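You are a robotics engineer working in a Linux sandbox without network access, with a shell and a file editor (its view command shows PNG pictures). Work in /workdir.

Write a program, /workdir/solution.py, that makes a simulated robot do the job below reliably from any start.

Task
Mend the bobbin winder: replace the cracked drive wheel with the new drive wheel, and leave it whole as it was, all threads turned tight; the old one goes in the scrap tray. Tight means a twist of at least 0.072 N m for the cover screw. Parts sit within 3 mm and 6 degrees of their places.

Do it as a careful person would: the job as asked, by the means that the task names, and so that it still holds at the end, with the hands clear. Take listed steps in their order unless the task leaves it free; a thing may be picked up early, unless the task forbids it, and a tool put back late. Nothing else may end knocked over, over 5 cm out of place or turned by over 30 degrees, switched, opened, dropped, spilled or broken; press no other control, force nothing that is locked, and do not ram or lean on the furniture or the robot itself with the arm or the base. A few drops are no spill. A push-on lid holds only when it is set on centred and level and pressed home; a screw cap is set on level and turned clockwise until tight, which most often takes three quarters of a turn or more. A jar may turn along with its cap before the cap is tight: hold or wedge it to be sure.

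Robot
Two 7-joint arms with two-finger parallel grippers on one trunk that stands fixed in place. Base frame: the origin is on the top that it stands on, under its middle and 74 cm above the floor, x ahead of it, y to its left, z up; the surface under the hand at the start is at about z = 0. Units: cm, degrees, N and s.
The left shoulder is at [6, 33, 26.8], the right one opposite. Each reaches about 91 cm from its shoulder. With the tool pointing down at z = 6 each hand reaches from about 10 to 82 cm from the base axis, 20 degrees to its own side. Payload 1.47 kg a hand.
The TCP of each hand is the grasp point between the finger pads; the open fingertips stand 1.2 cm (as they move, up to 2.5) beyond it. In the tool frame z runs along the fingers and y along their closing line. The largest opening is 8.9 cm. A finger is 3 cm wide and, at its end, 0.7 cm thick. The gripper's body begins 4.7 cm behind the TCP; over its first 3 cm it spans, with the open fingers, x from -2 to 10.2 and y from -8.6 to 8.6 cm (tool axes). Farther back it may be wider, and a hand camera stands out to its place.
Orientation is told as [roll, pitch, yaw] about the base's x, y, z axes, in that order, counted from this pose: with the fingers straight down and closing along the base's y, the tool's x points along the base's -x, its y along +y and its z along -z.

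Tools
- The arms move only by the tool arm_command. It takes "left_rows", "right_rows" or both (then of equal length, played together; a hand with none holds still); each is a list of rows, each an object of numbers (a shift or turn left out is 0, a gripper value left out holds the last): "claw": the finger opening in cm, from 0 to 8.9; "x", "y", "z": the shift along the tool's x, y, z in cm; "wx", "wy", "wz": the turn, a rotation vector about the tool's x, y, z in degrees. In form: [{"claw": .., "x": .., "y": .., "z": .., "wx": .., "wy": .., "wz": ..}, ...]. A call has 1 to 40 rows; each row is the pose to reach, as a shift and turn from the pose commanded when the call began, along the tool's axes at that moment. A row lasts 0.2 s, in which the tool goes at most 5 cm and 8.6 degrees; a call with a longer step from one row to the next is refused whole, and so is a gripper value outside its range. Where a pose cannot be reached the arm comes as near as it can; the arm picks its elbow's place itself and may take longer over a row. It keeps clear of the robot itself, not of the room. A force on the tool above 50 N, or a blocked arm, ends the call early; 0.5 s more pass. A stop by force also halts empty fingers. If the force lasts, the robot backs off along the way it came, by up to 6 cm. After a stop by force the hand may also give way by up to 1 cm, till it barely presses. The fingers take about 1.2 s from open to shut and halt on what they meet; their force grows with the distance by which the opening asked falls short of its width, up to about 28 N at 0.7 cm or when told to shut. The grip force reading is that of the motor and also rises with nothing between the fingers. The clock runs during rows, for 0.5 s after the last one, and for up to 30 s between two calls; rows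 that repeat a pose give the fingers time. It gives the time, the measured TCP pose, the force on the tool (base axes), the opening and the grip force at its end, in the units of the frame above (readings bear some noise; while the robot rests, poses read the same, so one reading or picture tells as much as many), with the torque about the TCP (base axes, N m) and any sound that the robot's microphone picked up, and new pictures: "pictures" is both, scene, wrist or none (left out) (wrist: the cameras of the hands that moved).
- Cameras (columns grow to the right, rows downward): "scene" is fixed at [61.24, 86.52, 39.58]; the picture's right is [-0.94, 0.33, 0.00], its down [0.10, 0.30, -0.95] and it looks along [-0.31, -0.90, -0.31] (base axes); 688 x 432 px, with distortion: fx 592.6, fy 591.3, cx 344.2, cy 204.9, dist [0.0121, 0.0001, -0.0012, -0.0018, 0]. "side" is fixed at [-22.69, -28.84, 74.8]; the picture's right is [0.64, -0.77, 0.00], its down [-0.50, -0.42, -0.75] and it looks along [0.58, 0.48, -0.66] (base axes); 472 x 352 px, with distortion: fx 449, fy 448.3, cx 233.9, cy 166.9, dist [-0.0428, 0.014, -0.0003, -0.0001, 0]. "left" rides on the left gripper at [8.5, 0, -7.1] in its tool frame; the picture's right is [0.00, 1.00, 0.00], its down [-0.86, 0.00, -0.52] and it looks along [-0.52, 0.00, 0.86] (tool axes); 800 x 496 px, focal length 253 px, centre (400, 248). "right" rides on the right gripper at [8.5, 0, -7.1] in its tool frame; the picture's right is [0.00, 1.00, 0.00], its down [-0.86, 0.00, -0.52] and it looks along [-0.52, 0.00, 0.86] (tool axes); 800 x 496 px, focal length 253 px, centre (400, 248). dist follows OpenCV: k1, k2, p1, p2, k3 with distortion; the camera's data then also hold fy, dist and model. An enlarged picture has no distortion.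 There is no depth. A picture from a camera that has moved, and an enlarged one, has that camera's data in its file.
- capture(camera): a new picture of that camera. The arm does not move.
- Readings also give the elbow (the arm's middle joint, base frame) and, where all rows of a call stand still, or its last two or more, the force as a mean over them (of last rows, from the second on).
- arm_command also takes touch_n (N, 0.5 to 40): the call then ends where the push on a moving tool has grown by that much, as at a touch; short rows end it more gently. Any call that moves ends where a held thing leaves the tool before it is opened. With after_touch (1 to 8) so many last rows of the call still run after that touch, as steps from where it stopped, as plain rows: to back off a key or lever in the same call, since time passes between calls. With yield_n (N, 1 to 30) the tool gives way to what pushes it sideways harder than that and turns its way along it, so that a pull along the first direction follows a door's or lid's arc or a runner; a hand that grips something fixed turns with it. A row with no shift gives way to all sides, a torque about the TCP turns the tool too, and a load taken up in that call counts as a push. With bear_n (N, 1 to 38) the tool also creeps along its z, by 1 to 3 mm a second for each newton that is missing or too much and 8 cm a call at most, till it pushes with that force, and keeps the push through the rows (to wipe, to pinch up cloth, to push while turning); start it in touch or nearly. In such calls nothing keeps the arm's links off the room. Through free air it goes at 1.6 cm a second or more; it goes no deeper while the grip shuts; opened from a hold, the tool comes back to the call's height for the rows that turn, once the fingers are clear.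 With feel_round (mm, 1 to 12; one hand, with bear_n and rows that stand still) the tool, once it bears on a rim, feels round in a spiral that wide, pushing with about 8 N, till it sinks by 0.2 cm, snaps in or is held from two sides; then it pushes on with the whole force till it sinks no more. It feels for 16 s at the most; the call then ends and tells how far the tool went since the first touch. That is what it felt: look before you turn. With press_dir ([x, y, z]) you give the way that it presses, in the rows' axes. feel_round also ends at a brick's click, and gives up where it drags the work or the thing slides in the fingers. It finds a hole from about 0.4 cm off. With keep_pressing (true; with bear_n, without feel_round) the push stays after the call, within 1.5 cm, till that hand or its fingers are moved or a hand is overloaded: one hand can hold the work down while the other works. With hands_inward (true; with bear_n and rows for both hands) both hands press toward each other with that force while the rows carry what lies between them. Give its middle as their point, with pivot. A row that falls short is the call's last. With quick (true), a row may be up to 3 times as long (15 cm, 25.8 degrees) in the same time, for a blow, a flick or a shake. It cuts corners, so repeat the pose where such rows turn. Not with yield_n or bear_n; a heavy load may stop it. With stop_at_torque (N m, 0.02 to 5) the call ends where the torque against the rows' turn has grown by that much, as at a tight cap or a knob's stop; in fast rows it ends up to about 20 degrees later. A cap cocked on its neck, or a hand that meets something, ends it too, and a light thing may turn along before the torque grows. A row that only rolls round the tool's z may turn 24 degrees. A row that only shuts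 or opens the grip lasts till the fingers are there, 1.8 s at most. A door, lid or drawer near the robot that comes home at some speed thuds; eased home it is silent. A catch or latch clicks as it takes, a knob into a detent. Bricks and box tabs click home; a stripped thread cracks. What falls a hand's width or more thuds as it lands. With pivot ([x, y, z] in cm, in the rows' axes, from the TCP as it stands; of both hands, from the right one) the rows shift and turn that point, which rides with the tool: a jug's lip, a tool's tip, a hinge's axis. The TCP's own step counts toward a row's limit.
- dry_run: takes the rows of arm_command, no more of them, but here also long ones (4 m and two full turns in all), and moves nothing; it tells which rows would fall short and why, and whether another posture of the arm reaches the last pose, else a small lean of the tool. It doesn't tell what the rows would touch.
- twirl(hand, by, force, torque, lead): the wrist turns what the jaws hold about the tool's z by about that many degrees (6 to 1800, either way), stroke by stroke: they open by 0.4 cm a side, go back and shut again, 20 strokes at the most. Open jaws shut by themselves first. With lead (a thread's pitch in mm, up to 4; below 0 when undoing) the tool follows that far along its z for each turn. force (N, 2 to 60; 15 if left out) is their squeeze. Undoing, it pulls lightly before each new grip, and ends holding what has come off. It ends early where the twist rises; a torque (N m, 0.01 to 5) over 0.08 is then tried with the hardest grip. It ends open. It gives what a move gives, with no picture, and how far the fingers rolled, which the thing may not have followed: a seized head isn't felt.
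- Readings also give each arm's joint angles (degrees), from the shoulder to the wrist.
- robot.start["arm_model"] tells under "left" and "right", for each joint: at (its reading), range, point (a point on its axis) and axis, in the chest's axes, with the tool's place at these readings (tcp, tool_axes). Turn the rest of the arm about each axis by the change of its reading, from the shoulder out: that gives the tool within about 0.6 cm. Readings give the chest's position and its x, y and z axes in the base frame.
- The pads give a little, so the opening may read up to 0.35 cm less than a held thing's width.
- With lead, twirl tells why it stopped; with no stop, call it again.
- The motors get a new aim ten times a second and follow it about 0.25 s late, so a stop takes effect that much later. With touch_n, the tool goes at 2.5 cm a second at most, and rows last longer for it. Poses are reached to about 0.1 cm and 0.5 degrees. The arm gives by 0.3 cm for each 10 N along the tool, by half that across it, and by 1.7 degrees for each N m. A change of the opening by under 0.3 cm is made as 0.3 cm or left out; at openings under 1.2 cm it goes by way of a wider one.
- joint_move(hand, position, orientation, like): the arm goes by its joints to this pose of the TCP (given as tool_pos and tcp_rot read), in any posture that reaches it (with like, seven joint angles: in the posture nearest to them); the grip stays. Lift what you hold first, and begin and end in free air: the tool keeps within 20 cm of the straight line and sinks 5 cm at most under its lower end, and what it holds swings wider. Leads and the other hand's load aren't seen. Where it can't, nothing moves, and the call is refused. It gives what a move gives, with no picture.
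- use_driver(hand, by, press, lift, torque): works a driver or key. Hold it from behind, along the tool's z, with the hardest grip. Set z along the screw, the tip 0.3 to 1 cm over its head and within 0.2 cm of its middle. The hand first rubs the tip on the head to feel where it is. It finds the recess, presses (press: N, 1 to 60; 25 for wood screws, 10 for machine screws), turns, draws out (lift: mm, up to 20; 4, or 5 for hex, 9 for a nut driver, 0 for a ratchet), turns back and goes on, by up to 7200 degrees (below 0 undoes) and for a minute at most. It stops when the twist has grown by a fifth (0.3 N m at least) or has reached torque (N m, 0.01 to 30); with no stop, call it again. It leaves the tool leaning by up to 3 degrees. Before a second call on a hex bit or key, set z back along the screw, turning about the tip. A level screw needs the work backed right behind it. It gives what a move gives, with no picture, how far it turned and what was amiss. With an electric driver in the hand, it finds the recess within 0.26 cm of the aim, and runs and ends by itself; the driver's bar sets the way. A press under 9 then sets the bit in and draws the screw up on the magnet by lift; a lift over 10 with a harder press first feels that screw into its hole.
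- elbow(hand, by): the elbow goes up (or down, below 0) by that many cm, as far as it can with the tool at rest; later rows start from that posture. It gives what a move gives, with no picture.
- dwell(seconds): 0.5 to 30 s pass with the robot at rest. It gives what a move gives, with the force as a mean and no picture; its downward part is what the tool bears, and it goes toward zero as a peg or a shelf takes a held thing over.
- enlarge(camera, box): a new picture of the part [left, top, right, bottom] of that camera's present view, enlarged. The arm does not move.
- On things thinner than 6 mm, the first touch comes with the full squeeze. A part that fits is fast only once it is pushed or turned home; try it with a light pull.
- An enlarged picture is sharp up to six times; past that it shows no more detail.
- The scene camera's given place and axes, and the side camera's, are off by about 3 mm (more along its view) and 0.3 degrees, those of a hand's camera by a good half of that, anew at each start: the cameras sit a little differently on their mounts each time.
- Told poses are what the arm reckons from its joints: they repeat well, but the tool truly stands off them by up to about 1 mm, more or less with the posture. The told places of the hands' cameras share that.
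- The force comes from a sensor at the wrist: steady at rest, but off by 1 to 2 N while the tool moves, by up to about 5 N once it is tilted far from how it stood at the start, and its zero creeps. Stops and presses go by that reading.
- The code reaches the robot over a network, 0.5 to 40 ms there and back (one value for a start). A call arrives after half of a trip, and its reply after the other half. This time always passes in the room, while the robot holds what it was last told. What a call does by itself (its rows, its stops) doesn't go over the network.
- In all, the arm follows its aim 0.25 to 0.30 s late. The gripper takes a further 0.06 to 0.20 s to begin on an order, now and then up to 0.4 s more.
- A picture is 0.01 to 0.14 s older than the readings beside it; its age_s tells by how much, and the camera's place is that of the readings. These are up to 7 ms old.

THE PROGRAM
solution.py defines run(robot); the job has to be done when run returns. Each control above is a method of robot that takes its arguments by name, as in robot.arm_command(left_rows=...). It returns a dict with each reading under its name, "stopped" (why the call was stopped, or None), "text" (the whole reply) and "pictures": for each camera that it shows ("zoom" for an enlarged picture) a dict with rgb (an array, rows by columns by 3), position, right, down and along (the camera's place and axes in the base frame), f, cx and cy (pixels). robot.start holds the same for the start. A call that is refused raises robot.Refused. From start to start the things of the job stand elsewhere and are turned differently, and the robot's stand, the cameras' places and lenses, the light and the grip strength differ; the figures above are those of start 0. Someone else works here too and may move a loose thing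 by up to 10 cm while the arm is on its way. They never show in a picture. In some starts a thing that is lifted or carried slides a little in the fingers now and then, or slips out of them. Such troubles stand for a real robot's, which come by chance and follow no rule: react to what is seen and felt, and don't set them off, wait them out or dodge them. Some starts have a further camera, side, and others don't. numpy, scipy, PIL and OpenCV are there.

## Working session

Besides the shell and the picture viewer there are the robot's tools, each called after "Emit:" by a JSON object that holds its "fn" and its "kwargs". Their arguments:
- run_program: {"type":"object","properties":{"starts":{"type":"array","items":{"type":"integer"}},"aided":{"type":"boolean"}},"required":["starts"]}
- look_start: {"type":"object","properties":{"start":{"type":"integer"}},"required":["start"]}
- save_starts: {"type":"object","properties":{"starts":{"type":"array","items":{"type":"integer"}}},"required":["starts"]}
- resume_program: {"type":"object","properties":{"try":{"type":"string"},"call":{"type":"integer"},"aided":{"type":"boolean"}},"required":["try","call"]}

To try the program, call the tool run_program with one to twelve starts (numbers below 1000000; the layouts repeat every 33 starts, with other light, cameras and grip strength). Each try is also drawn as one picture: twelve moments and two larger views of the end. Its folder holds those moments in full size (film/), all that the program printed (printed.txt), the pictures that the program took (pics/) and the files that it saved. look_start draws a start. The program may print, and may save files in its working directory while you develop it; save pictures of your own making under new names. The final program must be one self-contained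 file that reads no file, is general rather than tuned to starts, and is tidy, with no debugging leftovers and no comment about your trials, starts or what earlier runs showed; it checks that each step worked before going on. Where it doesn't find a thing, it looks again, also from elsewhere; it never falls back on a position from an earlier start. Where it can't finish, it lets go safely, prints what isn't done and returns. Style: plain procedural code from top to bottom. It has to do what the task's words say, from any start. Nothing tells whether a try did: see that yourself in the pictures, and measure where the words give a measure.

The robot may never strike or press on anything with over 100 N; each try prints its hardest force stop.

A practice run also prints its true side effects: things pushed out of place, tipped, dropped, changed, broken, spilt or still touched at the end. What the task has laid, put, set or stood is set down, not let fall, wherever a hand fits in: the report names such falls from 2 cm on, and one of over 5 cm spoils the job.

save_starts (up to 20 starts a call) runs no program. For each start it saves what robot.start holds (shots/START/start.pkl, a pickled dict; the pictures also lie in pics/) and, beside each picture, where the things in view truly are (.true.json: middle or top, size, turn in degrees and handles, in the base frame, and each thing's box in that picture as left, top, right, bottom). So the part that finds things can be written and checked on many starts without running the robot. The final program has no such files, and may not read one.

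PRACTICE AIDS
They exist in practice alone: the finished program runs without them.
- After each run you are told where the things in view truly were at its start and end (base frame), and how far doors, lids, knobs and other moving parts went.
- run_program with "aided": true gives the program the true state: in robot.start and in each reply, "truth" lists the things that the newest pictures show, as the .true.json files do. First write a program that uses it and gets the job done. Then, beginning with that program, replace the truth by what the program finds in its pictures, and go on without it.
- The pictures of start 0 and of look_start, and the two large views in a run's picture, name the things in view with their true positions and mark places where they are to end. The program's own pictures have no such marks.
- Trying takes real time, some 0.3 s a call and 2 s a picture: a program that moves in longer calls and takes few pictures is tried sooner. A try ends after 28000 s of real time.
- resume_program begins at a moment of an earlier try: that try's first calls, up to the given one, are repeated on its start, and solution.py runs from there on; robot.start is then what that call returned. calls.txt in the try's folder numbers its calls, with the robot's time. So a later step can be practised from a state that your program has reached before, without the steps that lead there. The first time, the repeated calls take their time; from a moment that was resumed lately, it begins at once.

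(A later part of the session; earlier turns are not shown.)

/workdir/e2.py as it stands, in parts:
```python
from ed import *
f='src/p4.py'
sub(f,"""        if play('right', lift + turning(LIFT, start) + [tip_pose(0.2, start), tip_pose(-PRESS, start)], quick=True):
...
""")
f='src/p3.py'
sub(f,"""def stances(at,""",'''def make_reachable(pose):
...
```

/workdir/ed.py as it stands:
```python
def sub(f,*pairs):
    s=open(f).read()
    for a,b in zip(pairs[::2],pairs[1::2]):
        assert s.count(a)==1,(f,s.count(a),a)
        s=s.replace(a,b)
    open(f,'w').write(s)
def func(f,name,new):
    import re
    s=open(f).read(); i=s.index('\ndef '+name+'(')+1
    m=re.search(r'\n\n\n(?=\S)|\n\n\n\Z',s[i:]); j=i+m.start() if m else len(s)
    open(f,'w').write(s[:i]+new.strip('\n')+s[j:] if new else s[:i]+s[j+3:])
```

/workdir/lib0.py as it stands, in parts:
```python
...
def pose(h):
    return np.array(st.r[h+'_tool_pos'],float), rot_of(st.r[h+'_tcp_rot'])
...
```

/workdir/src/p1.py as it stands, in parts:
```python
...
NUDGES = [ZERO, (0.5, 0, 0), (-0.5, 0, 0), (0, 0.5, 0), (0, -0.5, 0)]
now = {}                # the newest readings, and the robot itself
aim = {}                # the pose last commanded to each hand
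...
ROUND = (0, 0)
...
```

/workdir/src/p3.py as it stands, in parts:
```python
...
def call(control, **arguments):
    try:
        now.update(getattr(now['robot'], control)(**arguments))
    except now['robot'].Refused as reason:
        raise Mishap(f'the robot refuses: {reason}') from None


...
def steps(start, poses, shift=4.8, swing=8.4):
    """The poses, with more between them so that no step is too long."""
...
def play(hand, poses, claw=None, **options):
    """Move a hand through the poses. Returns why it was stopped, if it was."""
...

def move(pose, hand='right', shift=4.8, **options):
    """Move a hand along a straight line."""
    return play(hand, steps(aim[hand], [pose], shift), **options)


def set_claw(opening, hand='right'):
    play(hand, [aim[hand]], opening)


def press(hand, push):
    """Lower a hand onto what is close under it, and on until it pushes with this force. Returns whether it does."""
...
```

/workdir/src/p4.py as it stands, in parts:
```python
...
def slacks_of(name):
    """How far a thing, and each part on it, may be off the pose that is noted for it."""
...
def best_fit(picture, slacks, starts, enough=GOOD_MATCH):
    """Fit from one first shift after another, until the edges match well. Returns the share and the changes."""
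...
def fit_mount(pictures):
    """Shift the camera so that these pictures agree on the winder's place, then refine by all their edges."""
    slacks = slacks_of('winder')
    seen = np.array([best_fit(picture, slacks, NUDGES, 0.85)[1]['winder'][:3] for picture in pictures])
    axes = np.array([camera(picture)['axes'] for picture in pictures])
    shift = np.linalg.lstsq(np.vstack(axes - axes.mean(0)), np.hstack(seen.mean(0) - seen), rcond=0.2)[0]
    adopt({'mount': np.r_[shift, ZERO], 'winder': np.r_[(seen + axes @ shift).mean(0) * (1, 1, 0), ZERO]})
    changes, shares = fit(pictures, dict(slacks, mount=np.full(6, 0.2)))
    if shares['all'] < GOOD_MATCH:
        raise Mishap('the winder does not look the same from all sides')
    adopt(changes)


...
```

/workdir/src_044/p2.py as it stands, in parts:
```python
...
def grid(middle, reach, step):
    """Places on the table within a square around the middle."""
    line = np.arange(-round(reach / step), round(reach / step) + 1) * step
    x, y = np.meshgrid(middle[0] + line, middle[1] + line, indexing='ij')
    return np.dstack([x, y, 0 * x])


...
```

```bash
cd /workdir && python3 - <<'E'
from ed import *
sub('src/p4.py',"""    slacks = slacks_of('winder')
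    seen = np.array([best_fit(picture, slacks, NUDGES, 0.85)[1]""","""    slacks, starts = slacks_of('winder'), sorted(grid(ROUND, 1.0, 0.5).reshape(-1, 3), key=np.linalg.norm)
    seen = np.array([best_fit(picture, slacks, starts, 0.8)[1]""")
func('src/p3.py','move','''
def move(pose, hand='right', shift=4.8, **options):
    """Move a hand along a straight line. Where the right arm falls short, it goes on with a lower elbow."""
    for _ in range(4):
        stopped = play(hand, steps(aim[hand], [pose], shift), **options)
        if stopped or hand == 'left' or aim[hand][0][2] < pose[0][2] + 0.3 or now['right_elbow'][2] < 38:
            break
        call('elbow', hand=hand, by=-4)
    return stopped
''')
E
ls runs/032_start13/*.pkl | tail -12 | xargs -n1 basename | tr '\n' ' '; echo; ls runs/032_start2/*.pkl | tail -12 | xargs -n1 basename | tr '\n' ' '; echo;  ls runs/034_start6/*.pkl | tail -22 | xargs -n1 basename | tr '\n' ' '; echo; for r in 032_start13 032_start2 034_start6 044_start27 032_start10; do grep -B1 -A1 "MISHAP.*slipped" runs/$r/log.txt | grep -v MISHAP | sed "s/'//g; s/, / /g" | cut -c1-430 ; done
```

```text
114_cover.pkl 115_wide.pkl 116_cover.pkl 117_wide.pkl 118_cover.pkl 119_wide.pkl 120_cover.pkl 121_wide.pkl 122_cover.pkl 123_wide.pkl 124_cover.pkl 125_wide.pkl 
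004_wide.pkl 005_winder.pkl 006_winder.pkl 007_winder.pkl 008_winder.pkl 009_winder.pkl 010_bobbin.pkl 011_winder.pkl 012_collar.pkl 013_stand.pkl 014_driver.pkl 015_wide.pkl 
015_driver.pkl 016_driver.pkl 017_winder.pkl 018_driver.pkl 019_driver.pkl 020_stand.pkl 021_driver.pkl 022_driver.pkl 023_winder.pkl 024_cover.pkl 025_winder.pkl 026_wide.pkl 027_old_wheel.pkl 028_new_wheel.pkl 029_new_wheel.pkl 030_wide.pkl 031_new_wheel.pkl 032_new_wheel.pkl 033_winder.pkl 034_new_wheel.pkl 035_new_wheel.pkl 036_cover.pkl 
 274.9 #177     r 11 {quick: True} [35.91 3.74 16.42] [0.0 0.0 -112.5] F [0.0 0.0 0.1] T 0.01 w 0.75 el 56 J7 -14 (held array([35.87  3.74 13.27])) stopped in row 7 (right hand): the held thing left the tool; the commanded pose is now the measured one [heard: thud]
 274.9 #179    truth [(in winder [22.1 -15.9 5.5] -83.0 0) (ive wheel [-0.2 -18.2 1.1] -47.0 0) (eel cover [34.2 -1.0 2.1] -86.0 167) (bobbin [27.9 4.1 0.6] -63.0 0) (ver screw [37.4 2.4 0.4] -96.0 78) (ver screw [35.6 -9.9 0.4] 112.0 77) (in collar [31.5 -2.5 0.5] 0.0 0) (ive wheel [21.8 -12.9 6.9] -83.0 0) (crap tray [13.0 2.7 1.1] -66.0 0) (leaflet [45.0 -25.6 13.3] -97.0 0)]
 105.3 #97     r 13 {quick: True} [26.9 -13.26 22.27] [0.2 -0.3 -124.5] F [-0.2 -0.1 0.5] T 0.01 w 0.0 el 53 J7 1 (held array([ 26.93 -13.38   9.99])) stopped in row 9 (right hand): the held thing left the tool; the commanded pose is now the measured one [heard: thud]
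 105.3 #99    truth [(in winder [14.2 -17.8 5.5] -50.0 0) (ive wheel [24.3 -4.3 1.1] -121.0 0) (eel cover [12.2 -15.6 6.9] -50.0 0) (bobbin [31.0 -15.2 0.6] -77.0 0) (ver screw [9.4 -12.2 8.0] -50.0 0) (ver screw [15.1 -18.9 8.0] -50.0 0) (in collar [32.3 -27.5 0.5] -17.0 0) (rewdriver [32.1 -13.1 1.2] 55.0 90) (crap tray [16.5 3.5 1.1] -30.0 0) (leaflet [49.7 3.1 13.3] -35.0 0)]
 316.4 #224     r 7 {quick: True} [33.22 -29.77 12.63] [0.0 0.2 177.3] F [-0.8 -0.5 -0.7] T 0.0 w 0.0 el 55 J7 10 (held array([ 33.21 -29.77   9.08])) stopped in row 5 (right hand): the held thing left the tool; the commanded pose is now the measured one 
 316.4 #226    truth [(in winder [31.5 -20.8 5.5] -6.0 0) (ive wheel [36.5 -39.9 1.1] -39.0 0) (eel cover [51.7 -43.5 1.5] -20.0 0) (bobbin [24.4 -6.4 0.6] 34.0 0) (ver screw [47.5 -42.0 2.5] 94.0 0) (ver screw [55.8 -45.0 2.5] 64.0 0) (in collar [42.6 -7.2 0.5] 58.0 0) (ive wheel [31.5 3.2 1.5] 37.0 0) (rewdriver [59.8 -30.1 7.8] 24.0 1) (crap tray [31.4 3.2 1.1] -20.0 0) (leaflet [58.2 4.4 13.3] -38.0 0)]
--
 355.6 #275     r 14 {quick: True} [47.97 -33.87 15.75] [0.3 0.3 162.6] F [-0.6 -0.5 -0.7] T 0.0 w 0.96 el 56 J7 17 (held array([ 48.02 -33.89  12.71])) stopped in row 6 (right hand): the held thing left the tool; the commanded pose is now the measured one [heard: thud thud]
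 355.6 #277    truth [(in winder [31.5 -20.8 5.5] -6.0 0) (ive wheel [28.5 -20.5 6.9] -5.0 0) (eel cover [50.7 -43.4 1.5] -26.0 0) (bobbin [24.4 -6.4 0.6] 34.0 0) (ver screw [48.0 -46.7 0.4] 106.0 78) (ver screw [51.2 -47.4 0.8] -167.0 180) (in collar [42.6 -7.2 0.5] 58.0 0) (ive wheel [31.5 3.2 1.5] 37.0 0) (rewdriver [59.8 -30.1 7.8] 24.0 1) (leaflet [58.2 4.4 13.3] -38.0 0) (crap tray [31.4 3.2 1.1] -20.0 0)]
 589.5 #473     r 6 {quick: True} [31.26 -2.96 17.62] [0.1 -0.3 -123.3] F [-0.1 0.8 -0.7] T 0.01 w 0.0 el 57 J7 -11 (held array([31.3  -2.98 14.95])) stopped in row 6 (right hand): the held thing left the tool; the commanded pose is now the measured one [heard: thud]
 589.5 #475    truth [(in winder [33.6 -5.0 5.5] -44.0 0) (ive wheel [31.4 -2.9 6.9] -79.0 0) (eel cover [31.4 -2.8 6.9] -44.0 0) (bobbin [31.5 -23.7 0.6] -64.0 0) (ver screw [28.3 0.2 8.0] 22.0 0) (ver screw [34.6 -6.0 8.0] 57.0 0) (in collar [24.4 -9.8 0.5] -136.0 180) (ive wheel [13.9 9.9 1.5] -76.0 0) (leaflet [56.3 4.5 13.3] -41.0 0) (crap tray [13.7 10.1 1.1] -16.0 0) (rewdriver [51.4 -27.4 7.8] 1.0 2)]
 326.7 #250     r 11 {quick: True} [35.28 -31.73 8.47] [0.1 0.1 -156.7] F [0.4 -0.3 0.0] T 0.0 w 0.0 el 54 J7 5 (held array([ 35.28 -31.7    4.9 ])) stopped in row 4 (right hand): the held thing left the tool; the commanded pose is now the measured one 
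 326.7 #252    truth [(in winder [17.1 -19.7 5.5] -49.0 0) (ive wheel [36.2 -37.2 1.1] -161.0 0) (eel cover [29.2 -46.4 1.5] 160.0 0) (bobbin [35.1 -16.5 0.6] -88.0 0) (ver screw [33.2 -47.9 2.5] -44.0 0) (ver screw [24.9 -44.8 2.5] -85.0 0) (in collar [33.2 -30.4 0.5] 18.0 0) (ive wheel [24.4 -6.0 1.5] -96.0 0) (rewdriver [54.8 -30.4 7.8] -23.0 3) (crap tray [24.1 -5.8 1.1] -30.0 0) (leaflet [50.7 2.9 13.3] -59.0 0)]
--
 373.3 #304     r 13 {quick: True} [30.95 -30.48 15.66] [-0.1 -0.1 -109.9] F [0.0 -0.2 0.0] T 0.01 w 1.11 el 46 J7 -31 (held array([ 30.97 -30.53  12.5 ])) stopped in row 8 (right hand): the held thing left the tool; the commanded pose is now the measured one [heard: thud]
 373.3 #306    truth [(in winder [17.1 -19.7 5.5] -49.0 0) (ive wheel [15.1 -17.5 6.9] 9.0 0) (eel cover [31.7 -34.8 1.5] -150.0 0) (bobbin [35.1 -16.5 0.6] -88.0 0) (ver screw [35.5 -32.6 2.5] 19.0 0) (ver screw [27.9 -36.9 2.5] -42.0 0) (in collar [32.4 -21.8 0.5] 38.0 0) (ive wheel [24.4 -6.0 1.5] -96.0 0) (rewdriver [54.8 -30.4 7.8] -23.0 3) (crap tray [24.1 -5.8 1.1] -30.0 0) (leaflet [50.7 2.9 13.3] -59.0 0)]
```

```bash
cd /workdir && wc -l src/*.py dev.py && cat build.sh && cat src/p1.py
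```

```text
  274 src/p1.py
  237 src/p2.py
  265 src/p3.py
  690 src/p4.py
   97 dev.py
 1563 total
#!/bin/bash
# ./build.sh [dev [extra python]]
cd /workdir; cat src/p1.py src/p2.py src/p3.py src/p4.py > solution.py
if [ -n "$1" ]; then cat dev.py >> solution.py; echo "$2" >> solution.py; fi
python3 -m py_compile solution.py && wc -l solution.py
"""Mend the bobbin winder: take it apart, swap the drive wheel, and put it together again.

The right hand does the work and looks with its own camera before every grasp and every fit.
The left hand holds the winder down while the collar is pulled. Units: cm, degrees, N, N m.
A pose is a pair of a position and a rotation matrix in the base frame.
"""
import itertools

import cv2
import numpy as np
from scipy.spatial.transform import Rotation

UP = np.array([0.0, 0.0, 1.0])
ZERO = np.zeros(3)
LEVEL = np.eye(3)
DOWN = np.diag([-1.0, 1.0, -1.0])
BASE = {'left': np.array([6.0, 33.0, 0.0]), 'right': np.array([6.0, -33.0, 0.0])}
LENS_PLACE = np.array([8.5, 0.0, -7.1])
LENS_AXES = np.array([[0.0, -0.856, -0.517], [1.0, 0.0, 0.0], [0.0, -0.517, 0.856]])

SPINDLE_TIP = 11.04
SCREWS = {'first screw': 4.4, 'second screw': -4.4}
THREAD, PITCH = 6 * 360, 0.07
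SEAT = {'old wheel': 5.82, 'new wheel': 5.82, 'cover': 5.5, 'collar': 8.54, 'bobbin': 9.39, 'driver': 0.5}
HEAD_TIGHT, HEAD_FREE = 8.8, 9.25    # heights of a screw's top
RECESS, SCREW_LENGTH = 0.32, 1.6
PRESS = 0.33                        # how far the screwdriver's tip is aimed under the floor of a recess
POST_TOP, COVER_TOP = 8.12, 8.4
STAND_TOP = 3.98
TRAY_FLOOR = 0.4
TIGHT = 0.15                        # the twist to reach: twice what counts as tight
GOOD_MATCH, FAIR_MATCH = 0.65, 0.45   # shares of a thing's edges that a picture has to show
FIXED = (0, 0, 0, 0, 0, 0)
TRIES = 6
SLIPPED = 'left the tool'           # how the robot tells that the fingers have lost a thing
LOOKOUTS = [(0, 32), (50, 32), (-35, 32), (25, 48), (75, 36, -40), (10, 24)]
NUDGES = [ZERO, (0.5, 0, 0), (-0.5, 0, 0), (0, 0.5, 0), (0, -0.5, 0)]

now = {}                # the newest readings, and the robot itself
aim = {}                # the pose last commanded to each hand
where = {}              # for each thing, what it rests on or is held by, and its pose on that
views = []              # the first wide pictures of the table
unwound = dict.fromkeys(SCREWS, 0)      # how far each screw is turned out
twisted = {}            # for each thing, how far the hand's yaw on it was from the thing's own heading
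mount = np.zeros(6)     # how the right camera sits off its told place: shift, then turn


class Mishap(Exception):
    """A step did not work out."""


# ---------------------------------------------------------------- geometry

def unit(v):
    return v / np.linalg.norm(v, axis=-1, keepdims=True)


def turn(vector):
    return Rotation.from_rotvec(vector, degrees=True).as_matrix()


def rotvec(matrix):
    return Rotation.from_matrix(matrix).as_rotvec(degrees=True)


def spin(angle):
    return turn([0, 0, angle])


def wrap(angle):
    return (angle + 180) % 360 - 180


def heading(v):
    return np.degrees(np.arctan2(v[1], v[0]))


def span(a, b):
    """Distance between two points, seen from above."""
    return float(np.hypot(a[0] - b[0], a[1] - b[1]))


def at_height(p, z):
    return np.array([p[0], p[1], z], float)


def attitude(yaw, lean=0.0):
    """Tool axes with the fingers down, leaned about their closing line."""
    return spin(yaw) @ turn([0, lean, 0]) @ DOWN


def yaw_of(axes):
    return heading(axes[:, 1]) - 90


def fingertip(width):
    """How far the fingertips stand beyond the TCP at this opening."""
    return np.sqrt(5.5 ** 2 - (width / 2 - 0.9) ** 2) - 3.0


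def compose(a, b):
    return a[0] + a[1] @ b[0], a[1] @ b[1]


def inverse(a):
    return -a[0] @ a[1], a[1].T


def raised(pose, by):
    return pose[0] + by * UP, pose[1]


def tool_pose(hand='right'):
    axes = Rotation.from_euler('xyz', now[hand + '_tcp_rot'], degrees=True).as_matrix() @ DOWN
    return np.array(now[hand + '_tool_pos'], float), axes


def pose_of(name, changes=()):
    """A thing's pose in the base frame, with trial changes to it and to what it rests on."""
    if name in ('table', 'hand'):
        return tool_pose() if name == 'hand' else (ZERO, LEVEL)
    support, at, axes = where[name]
    if name in changes:
        at, axes = at + changes[name][:3], turn(changes[name][3:]) @ axes
    return compose(pose_of(support, changes), (at, axes))


def attach(name, support, pose=None):
    """Note that a thing now rests on this support, at this pose in the base frame."""
    where[name] = (support, *compose(inverse(pose_of(support)), pose or pose_of(name)))


def family(name):
    """A thing and all that rests on it."""
    return [name] + [member for other in where if where[other][0] == name for member in family(other)]


def in_hand():
    return next((name for name in where if where[name][0] == 'hand'), None)


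# ---------------------------------------------------------------- shapes of the things

def lathe(at, axes, profile, rings=(), sides=()):
    """A round solid; rings (r, z, points) and sides (r, z0, z1, points) are its visible edges."""
    return dict(at=at, axes=axes, profile=np.array(profile, float), rings=rings, sides=sides)


def block(at, axes, low, high, edges=False):
    return dict(at=at, axes=axes, low=np.array(low, float), high=np.array(high, float), edges=edges)


def bobbin(at, axes):
    profile = [(1.283, 0), (1.283, 0.14), (1.177, 0.141), (1.177, 1.069), (1.283, 1.07), (1.283, 1.16)]
    rings = [(1.283, 0.14, 40), (1.283, 1.07, 40), (1.283, 1.161, 50), (0.314, 1.161, 20)]
    return [lathe(at, axes, profile, rings)]


def collar(at, axes):
    profile = [(1.511, 0.02), (1.511, 0.826), (1.465, 0.889)]
    rings = [(1.511, 0.02, 50), (1.511, 0.826, 50), (1.465, 0.89, 30), (0.305, 0.89, 24)]
    return [lathe(at, axes, profile, rings, [(1.511, 0.2, 0.7, 3)])]


def wheel(at, axes):
    profile = [(2, 0), (2.2, 0.2), (2.2, 0.7), (2, 0.9), (0.9, 0.911), (0.9, 2), (0.8, 2.1)]
    rings = [(2.2, 0.2, 50), (2.2, 0.7, 30), (1.712, 0.912, 60), (0.8, 2.101, 20), (0.433, 2.101, 24)]
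    return [lathe(at, axes, profile, rings, [(0.9, 1.1, 1.9, 4)])]


def cover(at, axes):
    return [block(at, axes, [-5.41, -2.9, 0], [5.41, 2.9, 2.9], True),
            lathe(at, axes, [(0.48, 2.8), (0.48, 2.9)], [(0.48, 2.901, 16)])]


def screw(at, axes):
    """A screw's head, with its origin in the middle of the top face."""
    rings = [(0.44, -0.09, 26), (0.345, 0.001, 22), (0.28, 0.001, 22)]
    return [lathe(at, axes, [(0.44, -0.38), (0.44, -0.09), (0.345, 0)], rings, [(0.44, -0.35, -0.12, 4)])]


def driver(at, axes):
    """The screwdriver, with its origin at the tip."""
    profile = [(0.06, 0), (0.24, 0.35), (0.24, 1.1), (0.3, 1.413), (0.3, 6.969), (0.59, 6.97),
               (1.257, 7.471), (1.257, 14.1), (1.1, 14.45)]
    rings = [(0.3, 1.413, 30), (1.257, 7.471, 50), (1.103, 14.451, 50)]
    return [lathe(at, axes, profile, rings, [(0.3, 1.6, 6, 20), (1.292, 7.9, 13.7, 14)])]


def stand(at, axes):
    """The screwdriver's stand, with its origin on the table under the screwdriver's hole."""
    holes = [lathe(at + x * axes[:, 0], axes, [(r, 3.9), (r, STAND_TOP)], [(r, STAND_TOP + 0.001, 24)])
             for x, r in ((0, 0.376), (-3.5, 0.312), (-6, 0.312))]
    return [block(at, axes, [-7.49, -2.48, 0], [2.5, 2.48, STAND_TOP], True), *holes]


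def winder(at, axes):
    """The bare winder's works, with the origin on the table under the spindle."""
    spindle = lathe(at, axes, [(0.415, 5.5), (0.415, 8.51), (0.283, 8.56), (0.283, 10.94), (0.183, SPINDLE_TIP)],
                    [(0.283, 10.94, 24), (0.183, SPINDLE_TIP + 0.001, 16), (0.415, 8.51, 16)], [(0.283, 8.8, 10.7, 10)])
    posts = [lathe(at + x * axes[:, 0], axes, [(0.55, 5.5), (0.55, 8.02), (0.45, POST_TOP)],
                   [(0.245, POST_TOP + 0.001, 20), (0.55, 8.02, 20)], [(0.55, 6, 7.8, 4)]) for x in SCREWS.values()]
    pinion = lathe(at + 2.755 * axes[:, 0], axes, [(0.495, 5.5), (0.495, 6.8), (0.355, 6.96)], [(0.355, 6.961, 14)])
    return [spindle, *posts, pinion]


def body(at, axes):
    """The winder's body: a box whose rounded top edges show as outlines against the table."""
    rims = [lathe(at + axes @ start, axes @ turn(swing), [(0.5, 0), (0.5, length)], sides=[(0.5, 1, length - 1, n)])
            for start, swing, length, n in (([-6.5, 5.5, 5], [0, 90, 0], 19, 24), ([-6.5, -5.5, 5], [0, 90, 0], 19, 24),
                                            ([-6.5, 5.5, 5], [90, 0, 0], 11, 12), ([12.5, 5.5, 5], [90, 0, 0], 11, 12))]
    return [*rims, block(at, axes, [-7, -6, 0], [13, 6, 5]), block(at, axes, [-6.5, -5.5, 0], [12.5, 5.5, 5.49])]


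def fingers(at, axes):
    half, tip = now['right_width'] / 2, fingertip(now['right_width']) + 0.05
    return [block(at, axes, [-1.55, half - 0.05, -5], [1.55, half + 1.3, tip]),
            block(at, axes, [-1.55, -half - 1.3, -5], [1.55, 0.05 - half, tip])]


SHAPE = {'bobbin': bobbin, 'collar': collar, 'old wheel': wheel, 'new wheel': wheel, 'cover': cover,
         'first screw': screw, 'second screw': screw, 'driver': driver, 'stand': stand,
         'winder': winder, 'body': body}

# How each thing looks from above: patches of (colour, height, middle, half size, from, to), where
# from and to bound the distance from the rectangle of that half size.
ROUND = (0, 0)
SIGNS = {
    'winder': [('cream', 5.5, (3, 0), (10, 6), -1.6, -0.3), ('table', 5.5, (3, 0), (10, 6), 0.4, 2),
               ('red', 5.6, (10.2, 3), ROUND, -1, 1.4)],
    'tray': [('red', 1.6, ROUND, (5.5, 4.5), -2.5, 0), ('not red', 1.6, ROUND, (5.5, 4.5), 0.4, 1.5),
             ('table', 1.6, ROUND, (5.5, 4.5), 0.4, 2.5)],
    'stand': [('yellow', 15, ROUND, ROUND, -1, 1.1), ('yellow', 8.3, ROUND, ROUND, -1, 1.1),
              ('wood', STAND_TOP, (-2.5, 0), (5, 2.5), -3, 0),
              ('table', STAND_TOP, (-2.5, 0), (5, 2.5), 0.4, 2)],
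    'leaflet': [('table', 0, (0, -1.5), (21, 1.4), -2, 0), ('not table', 0, (0, 1.5), (21, 1.4), -2, 0),
                ('not table', 0, (0, 9.6), (21, 9.6), -10, 0), ('table', 0, (0, 9.6), (21, 9.6), 0, 3)],
    'new wheel': [('dark', 0.7, ROUND, ROUND, 1.7, 2.2), ('not table', 0.9, ROUND, ROUND, -1, 2),
                  ('not dark', 1.3, ROUND, ROUND, -1, 1.4), ('table', 0.6, ROUND, ROUND, 2.6, 3.4)],
    'old wheel': [('wood', 0.8, ROUND, ROUND, 1.7, 2.2), ('not red', 1.3, ROUND, ROUND, -1, 1.4),
                  ('not wood', 0.6, ROUND, ROUND, 2.6, 3.4)],
    'cover': [('grey', 2.9, ROUND, (5.4, 2.9), -2, 0), ('not grey', 2.9, ROUND, (5.4, 2.9), 0.2, 1),
              ('table', 2.9, ROUND, (5.4, 2.9), 1, 2.5)],
    'driver': [('yellow', 1.3, ROUND, (3.5, 1.1), -2, 0), ('not yellow', 1.3, ROUND, (3.7, 1.3), 0.3, 1.2)],
    'collar': [('blue', 0.8, ROUND, ROUND, 0.5, 1.5), ('not blue', 0.6, ROUND, ROUND, 1.8, 2.5)],
    'bobbin': [('not table', 1.1, ROUND, ROUND, 0.4, 1.25), ('not blue', 1.1, ROUND, ROUND, -1, 1.25),
               ('table', 0.7, ROUND, ROUND, 1.7, 2.5)],
}
HEADINGS = {'winder': range(0, 360, 4), 'tray': range(0, 180, 6), 'stand': range(0, 360, 8),
            'leaflet': range(-180, 0, 3), 'cover': range(0, 180, 4), 'driver': range(0, 180, 4)}


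# The room that each thing takes: boxes of (middle, half size, height).
BULK = {
    'winder': [((3, 0), (10, 6), 5.5), (ROUND, (0.3, 0.3), SPINDLE_TIP), (ROUND, (5, 0.6), 8.2)],
    'body': [((10.2, 3), (0.4, 0.4), 11), ((10.2, -3), (1, 1), 9.5)],
    'cover': [(ROUND, (5.4, 2.9), 3.4)],
    'collar': [(ROUND, (1.4, 1.4), 0.9)],
    'bobbin': [(ROUND, (1.2, 1.2), 1.2)],
    'old wheel': [(ROUND, (2, 2), 2.1)],
    'new wheel': [(ROUND, (2, 2), 2.1)],
    'driver': [(ROUND, (1.3, 1.3), 14.6)],
    'stand': [((-2.5, 0), (5, 2.5), STAND_TOP), ((-2.5, 0), (7.5, 1.5), 0.7)],
    'tray': [(ROUND, (5.5, 4.5), 2.2)],
    'leaflet': [((0, 9.65), (21, 9.65), 26.5)],
    'wall': [((0, 50), (200, 50), 200)],
}

# How each thing is held: its width, the fingertips' height over its foot, and the opening beforehand.
GRIP = {'bobbin': (2.56, 0.22, 4.6), 'collar': (3.0, 0.16, 4.8), 'cover': (5.8, 1.0, 8.0),
        'old wheel': (1.8, 1.1, 3.4), 'new wheel': (1.8, 1.1, 3.4), 'driver': (2.6, 9.8, 5.0),
        'first screw': (0.88, -0.3, 2.0), 'second screw': (0.88, -0.3, 2.0)}
```

```bash
cd /workdir && cat src/p2.py
```

```text
# ---------------------------------------------------------------- finding things by colour

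def camera(picture, change=0):
    """The camera of a picture; the right one is corrected by what is known of its mount."""
    offset = (mount + change) * (picture['hand'] == 'right')
    u, _, vt = np.linalg.svd(np.column_stack([picture['right'], picture['down'], picture['along']]))
    axes = u @ vt
    return dict(eye=picture['position'] + axes @ offset[:3], axes=axes @ turn(offset[3:]), f=picture['f'],
                middle=np.array([picture['cx'], picture['cy']]) - 0.5, size=picture['rgb'].shape[1::-1])


def project(cam, points):
    d = (points - cam['eye']) @ cam['axes']
    return cam['middle'] + cam['f'] * d[..., :2] / np.maximum(d[..., 2:], 1e-3)


def sample(image, pixels, border=cv2.BORDER_REPLICATE):
    flat = np.clip(pixels, -9, 9999).astype(np.float32).reshape(len(pixels), -1, 2)
    values = cv2.remap(image, flat, None, cv2.INTER_LINEAR, borderMode=border)
    return values.reshape(pixels.shape[:-1] + image.shape[2:])


def colours(picture):
    """How much each pixel is of each named colour, judged against the green of the table."""
    if 'colours' not in picture:
        r, g, b = np.log(cv2.GaussianBlur(picture['rgb'].astype(np.float32), (0, 0), 0.8) + 3).transpose(2, 0, 1)
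        u, v = r - g, b - g
        counts, us, vs = np.histogram2d(u[g > 3.5], v[g > 3.5], 40, [[-0.44, -0.04]] * 2)
        counts = cv2.GaussianBlur(counts, (0, 0), 1.5)
        peaks = (counts == cv2.dilate(counts, np.ones((7, 7)))) * counts
        i, j = np.unravel_index((peaks * us[:-1, None] ** 4 * vs[:-1] ** 2).argmax(), counts.shape)
        u, v = u - np.float32(us[i] + 0.005), v - np.float32(vs[j] + 0.005)
        off = np.hypot(u, v)
        light = g - (np.median(g[off < 0.04]) if (off < 0.04).any() else np.median(g))

        def above(x, limit, soft):
            return np.clip((x - limit) / soft + 0.5, 0, 1)
        picture['colours'] = {
            'table': above(-off, -0.085, 0.06),
            'dark': above(-light, 0.45, 0.4) * above(-u, -0.4, 0.1),
            'cream': above(-np.hypot(u - 0.2, v - 0.04), -0.1, 0.06) * above(light, -0.1, 0.3),
            'grey': above(-np.hypot(u - 0.12, v - 0.17), -0.11, 0.06),
            'red': above(u, 0.5, 0.2) * above(v, -0.16, 0.1),
            'wood': above(u, 0.34, 0.1) * above(-v, 0.05, 0.08) * above(v, -0.65, 0.2),
            'yellow': above(-v, 0.35, 0.2) * above(-u, -0.5, 0.1),
            'blue': above(v - u, 0.45, 0.2)}
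    return picture['colours']


def grid(middle, reach, step):
    """Places on the table within a square around the middle."""
    line = np.arange(-round(reach / step), round(reach / step) + 1) * step
    x, y = np.meshgrid(middle[0] + line, middle[1] + line, indexing='ij')
    return np.dstack([x, y, 0 * x])


def plan(pictures, kind, places):
    """How much each place shows a colour in any of the pictures, or with 'not', in none."""
    found = np.max([sample(colours(picture)[kind.split()[-1]], project(camera(picture), places), cv2.BORDER_CONSTANT)
                    for picture in pictures], axis=0)
    return 1 - found if kind.startswith('not') else found


def box_distance(local, middle, half):
    d = np.abs(local[..., :2] - middle) - half
    return np.linalg.norm(np.maximum(d, 0), axis=-1) + np.minimum(d.max(-1), 0)


def search(pictures, name, middle, reach, floor=0.0):
    """The best match of a thing's colour patches near the middle, as (score, pose)."""
    size = max(np.hypot(*np.abs(mid) + half) + far for _, _, mid, half, _, far in SIGNS[name])
    step = float(np.clip(size / 26, 0.2, 1.0))
    places, stamp = grid(middle, reach + size, step), grid(ROUND, size, step)
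    maps = [plan(pictures, kind, places + (floor + z) * UP) for kind, z, *_ in SIGNS[name]]
    near = np.hypot(places[..., 0] - middle[0], places[..., 1] - middle[1]) < reach
    best = -1.0, None
    for yaw in HEADINGS.get(name, [0]):
        score = near.astype(np.float32)
        for found, (_, _, mid, half, inner, outer) in zip(maps, SIGNS[name]):
            d = box_distance(stamp @ spin(yaw), mid, half)
            patch = np.clip(np.minimum(d - inner, outer - d) / step + 0.5, 0, 1).astype(np.float32)
            score *= cv2.filter2D(found, -1, patch / patch.sum())
        k = np.unravel_index(score.argmax(), score.shape)
        if score[k] > best[0]:
            best = float(score[k]), (places[k] + floor * UP, spin(yaw))
    return best


# ---------------------------------------------------------------- measuring things by their edges

def outline(solid, eye):
    """Points on a solid's edges, with the edges' directions."""
    points, along = [np.zeros((0, 3))], [np.zeros((0, 3))]
    for r, z, n in solid.get('rings', ()):
        a = np.linspace(0, 2 * np.pi, n, endpoint=False)
        points.append(np.c_[r * np.cos(a), r * np.sin(a), np.full(n, z)])
        along.append(np.c_[-np.sin(a), np.cos(a), np.zeros(n)])
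    ex, ey, _ = (eye - solid['at']) @ solid['axes']
    for r, z0, z1, n in solid.get('sides', ()):
        for side in (-1, 1):
            a = np.arctan2(ey, ex) + side * np.arccos(r / max(r, np.hypot(ex, ey)))
            points.append(np.c_[np.full(n, r * np.cos(a)), np.full(n, r * np.sin(a)), np.linspace(z0, z1, n)])
            along.append(np.tile(UP, (n, 1)))
    if solid.get('edges'):
        (x0, y0, z0), (x1, y1, z1) = solid['low'], solid['high']
        corners = [(x0, y0), (x1, y0), (x1, y1), (x0, y1)]
        for i, corner in enumerate(corners):
            for a, b, n in (((*corners[i - 1], z1), (*corner, z1), 30 if i % 2 else 24),
                            ((*corners[i - 1], z0), (*corner, z0), 14), ((*corner, z0), (*corner, z1), 5)):
                points.append(np.linspace(a, b, n + 2)[1:-1])
                along.append(np.tile(unit(np.subtract(b, a)), (n, 1)))
    return solid['at'] + np.vstack(points) @ solid['axes'].T, np.vstack(along) @ solid['axes'].T


def outlines(names, eye, changes=()):
    """The edge points of these things, with their directions and the name of the thing for each."""
    parts = [(*outline(solid, eye), name)
             for name in names if name in SHAPE for solid in SHAPE[name](*pose_of(name, changes))]
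    points, along, owners = zip(*parts)
    return np.vstack(points), np.vstack(along), np.repeat(owners, [len(part) for part in points])


def inside(solid, points):
    q = (points - solid['at']) @ solid['axes']
    if 'profile' in solid:
        r, z = solid['profile'].T
        return np.hypot(q[..., 0], q[..., 1]) < np.interp(q[..., 2], z, r, 0, 0) - 0.004
    return np.all((q > solid['low'] + 0.004) & (q < solid['high'] - 0.004), axis=-1)


def visible(solids, points, cam):
    depths = np.r_[np.arange(0.03, 1, 0.04), np.arange(1, 4, 0.08), np.arange(4, 18, 0.25)]
    rays = points[:, None] + unit(cam['eye'] - points)[:, None] * depths[:, None]
    pixels = project(cam, points)
    clear = np.all((pixels > 4) & (pixels < np.array(cam['size']) - 5), axis=1)
    for solid in solids:
        clear[clear] = ~inside(solid, rays[clear]).any(1)
    return clear


def tone(picture):
    """The smoothed picture, with its dark parts brought up. Also notes how grainy it is."""
    if 'tone' not in picture:
        smooth = cv2.GaussianBlur(np.sqrt(picture['rgb'].astype(np.float32) / 255 + 0.01), (0, 0), 0.9)
        picture['tone'] = smooth
        picture['grain'] = float(np.median(np.linalg.norm(smooth[2::5, ::5] - smooth[:-2:5, ::5], axis=-1)) / 2)
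    return picture['tone']


def nearest_edges(picture, pixels, tangents, reach):
    """For each pixel, how far across its edge the picture has one, and how clear that one is."""
    normals = tangents @ [[0, 1], [-1, 0]]
    d = np.arange(-reach - 1, reach + 1.01, 0.5)
    line = pixels[:, None, None] + d[:, None, None] * normals[:, None, None]
    values = sample(tone(picture), line + np.array([[-2], [0], [2]]) * tangents[:, None, None]).mean(2)
    d, slope = d[3:-3], np.linalg.norm(values[:, 4:] - values[:, :-4], axis=-1) / 2
    before, here, after = slope[:, :-2], slope[:, 1:-1], slope[:, 2:]
    peak = (here >= before) & (here > after)
    k = np.arange(len(pixels)), np.argmax(peak * np.sqrt(here) * np.exp(-0.8 * (d / reach) ** 2), axis=1)
    shift = 0.25 * (after[k] - before[k]) / (np.abs(2 * here[k] - before[k] - after[k]) + 1e-9)
    clearness = peak[k] * np.clip((here[k] - picture['grain']) / 0.016, 0, 1) ** 2
    return d[k[1]] + np.clip(shift, -0.25, 0.25), clearness, normals


def motions(name, points, owners, cam, changes):
    """How the edge points move, as the camera sees them, with each of a thing's six freedoms."""
    if name == 'mount':
        origin, frame, share = cam['eye'], cam['axes'], -1
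    else:
        origin, frame = pose_of(name, changes)[0], pose_of(where[name][0], changes)[1]
        share = np.isin(owners, family(name))[:, None]
    return ([share * axis + 0 * points for axis in frame.T]
            + [share * np.cross(np.radians(axis), points - origin) for axis in frame.T])


def fit(pictures, slacks, start=ZERO, reaches=(0.35, 0.2, 0.12, 0.07, 0.04)):
    """Adjust the poses of things until their edges lie on those of the pictures.

    slacks tells for each thing how far it may be off in shift and turn; start is a first shift for
    the first of them. Returns the changes, and for each thing the share of its edges that was found.
    """
    names = [name for name in slacks if name != 'mount']
    prior = (np.concatenate(list(slacks.values())) + 1e-4) ** -2
    x = np.r_[start, np.zeros(len(prior) - 3)]
    changes = dict(zip(slacks, x.reshape(-1, 6)))
    for reach in reaches:
        solids = [solid for name in where if name in SHAPE for solid in SHAPE[name](*pose_of(name, changes))]
        rows = []
        for picture in pictures:
            cam = camera(picture, changes.get('mount', 0))
            points, along, owners = outlines(names, cam['eye'], changes)
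            clear = visible(solids + picture['fingers'], points, cam)
            if clear.sum() < 10:
                return changes, dict.fromkeys(names + ['all'], 0.0)
            points, along, owners = points[clear], along[clear], owners[clear]
            pixels = project(cam, points)
            tangents = unit(project(cam, points + 0.01 * along) - pixels + 1e-9)
            window = max(3, round(reach * cam['f'] / np.linalg.norm(points.mean(0) - cam['eye'])))
            gap, weight, normals = nearest_edges(picture, pixels, tangents, window)
            moves = np.array([move for name in slacks for move in motions(name, points, owners, cam, changes)])
            slopes = ((project(cam, points + 1e-3 * moves) - pixels) * normals).sum(-1).T / 1e-3
            rows.append((slopes, gap, weight, owners))
        slopes, gaps, weights, owners = map(np.concatenate, zip(*rows))
        step = 0 * x
        for scale in np.geomspace(window, max(0.8, window / 5), 6):
            w = weights / (1 + ((gaps - slopes @ step) / scale) ** 2) ** 2 / (4 * scale ** 2)
            step = np.linalg.solve(slopes.T @ (slopes * w[:, None]) + np.diag(prior), slopes.T @ (w * gaps) - prior * x)
        x += step
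    found = (weights > 0.03) & (np.abs(gaps - slopes @ step) < 1.5)
    shares = {name: found[owners == name].sum() / max(12, np.sum(owners == name)) for name in names}
    return changes, dict(shares, all=found.sum() / max(40, len(found)))


def best_shift(picture, name, shifts, changes=()):
    """The shift that lays a small thing's edges best on the picture's, and by what factor it stands out."""
    cam = camera(picture)
    points, along, _ = outlines([name], cam['eye'], changes)
    clear = visible(SHAPE[name](*pose_of(name, changes)), points, cam)
    if clear.sum() < 10:
        raise Mishap(f'the {name} is out of sight')
    points, along = points[clear], along[clear]
    across = unit(project(cam, points + 0.01 * along) - project(cam, points)) @ [[0, 1], [-1, 0]]
    pixels = project(cam, points + shifts[:, None])
    slopes = np.linalg.norm(sample(tone(picture), pixels + across) - sample(tone(picture), pixels - across), axis=-1)
    scores = np.sqrt(slopes).mean(1)
    return shifts[scores.argmax()], scores.max() / np.median(scores)


def adopt(changes):
    for name, change in changes.items():
        if name == 'mount':
            mount[:] += change
        else:
            support, at, axes = where[name]
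            where[name] = support, at + change[:3], turn(change[3:]) @ axes
```

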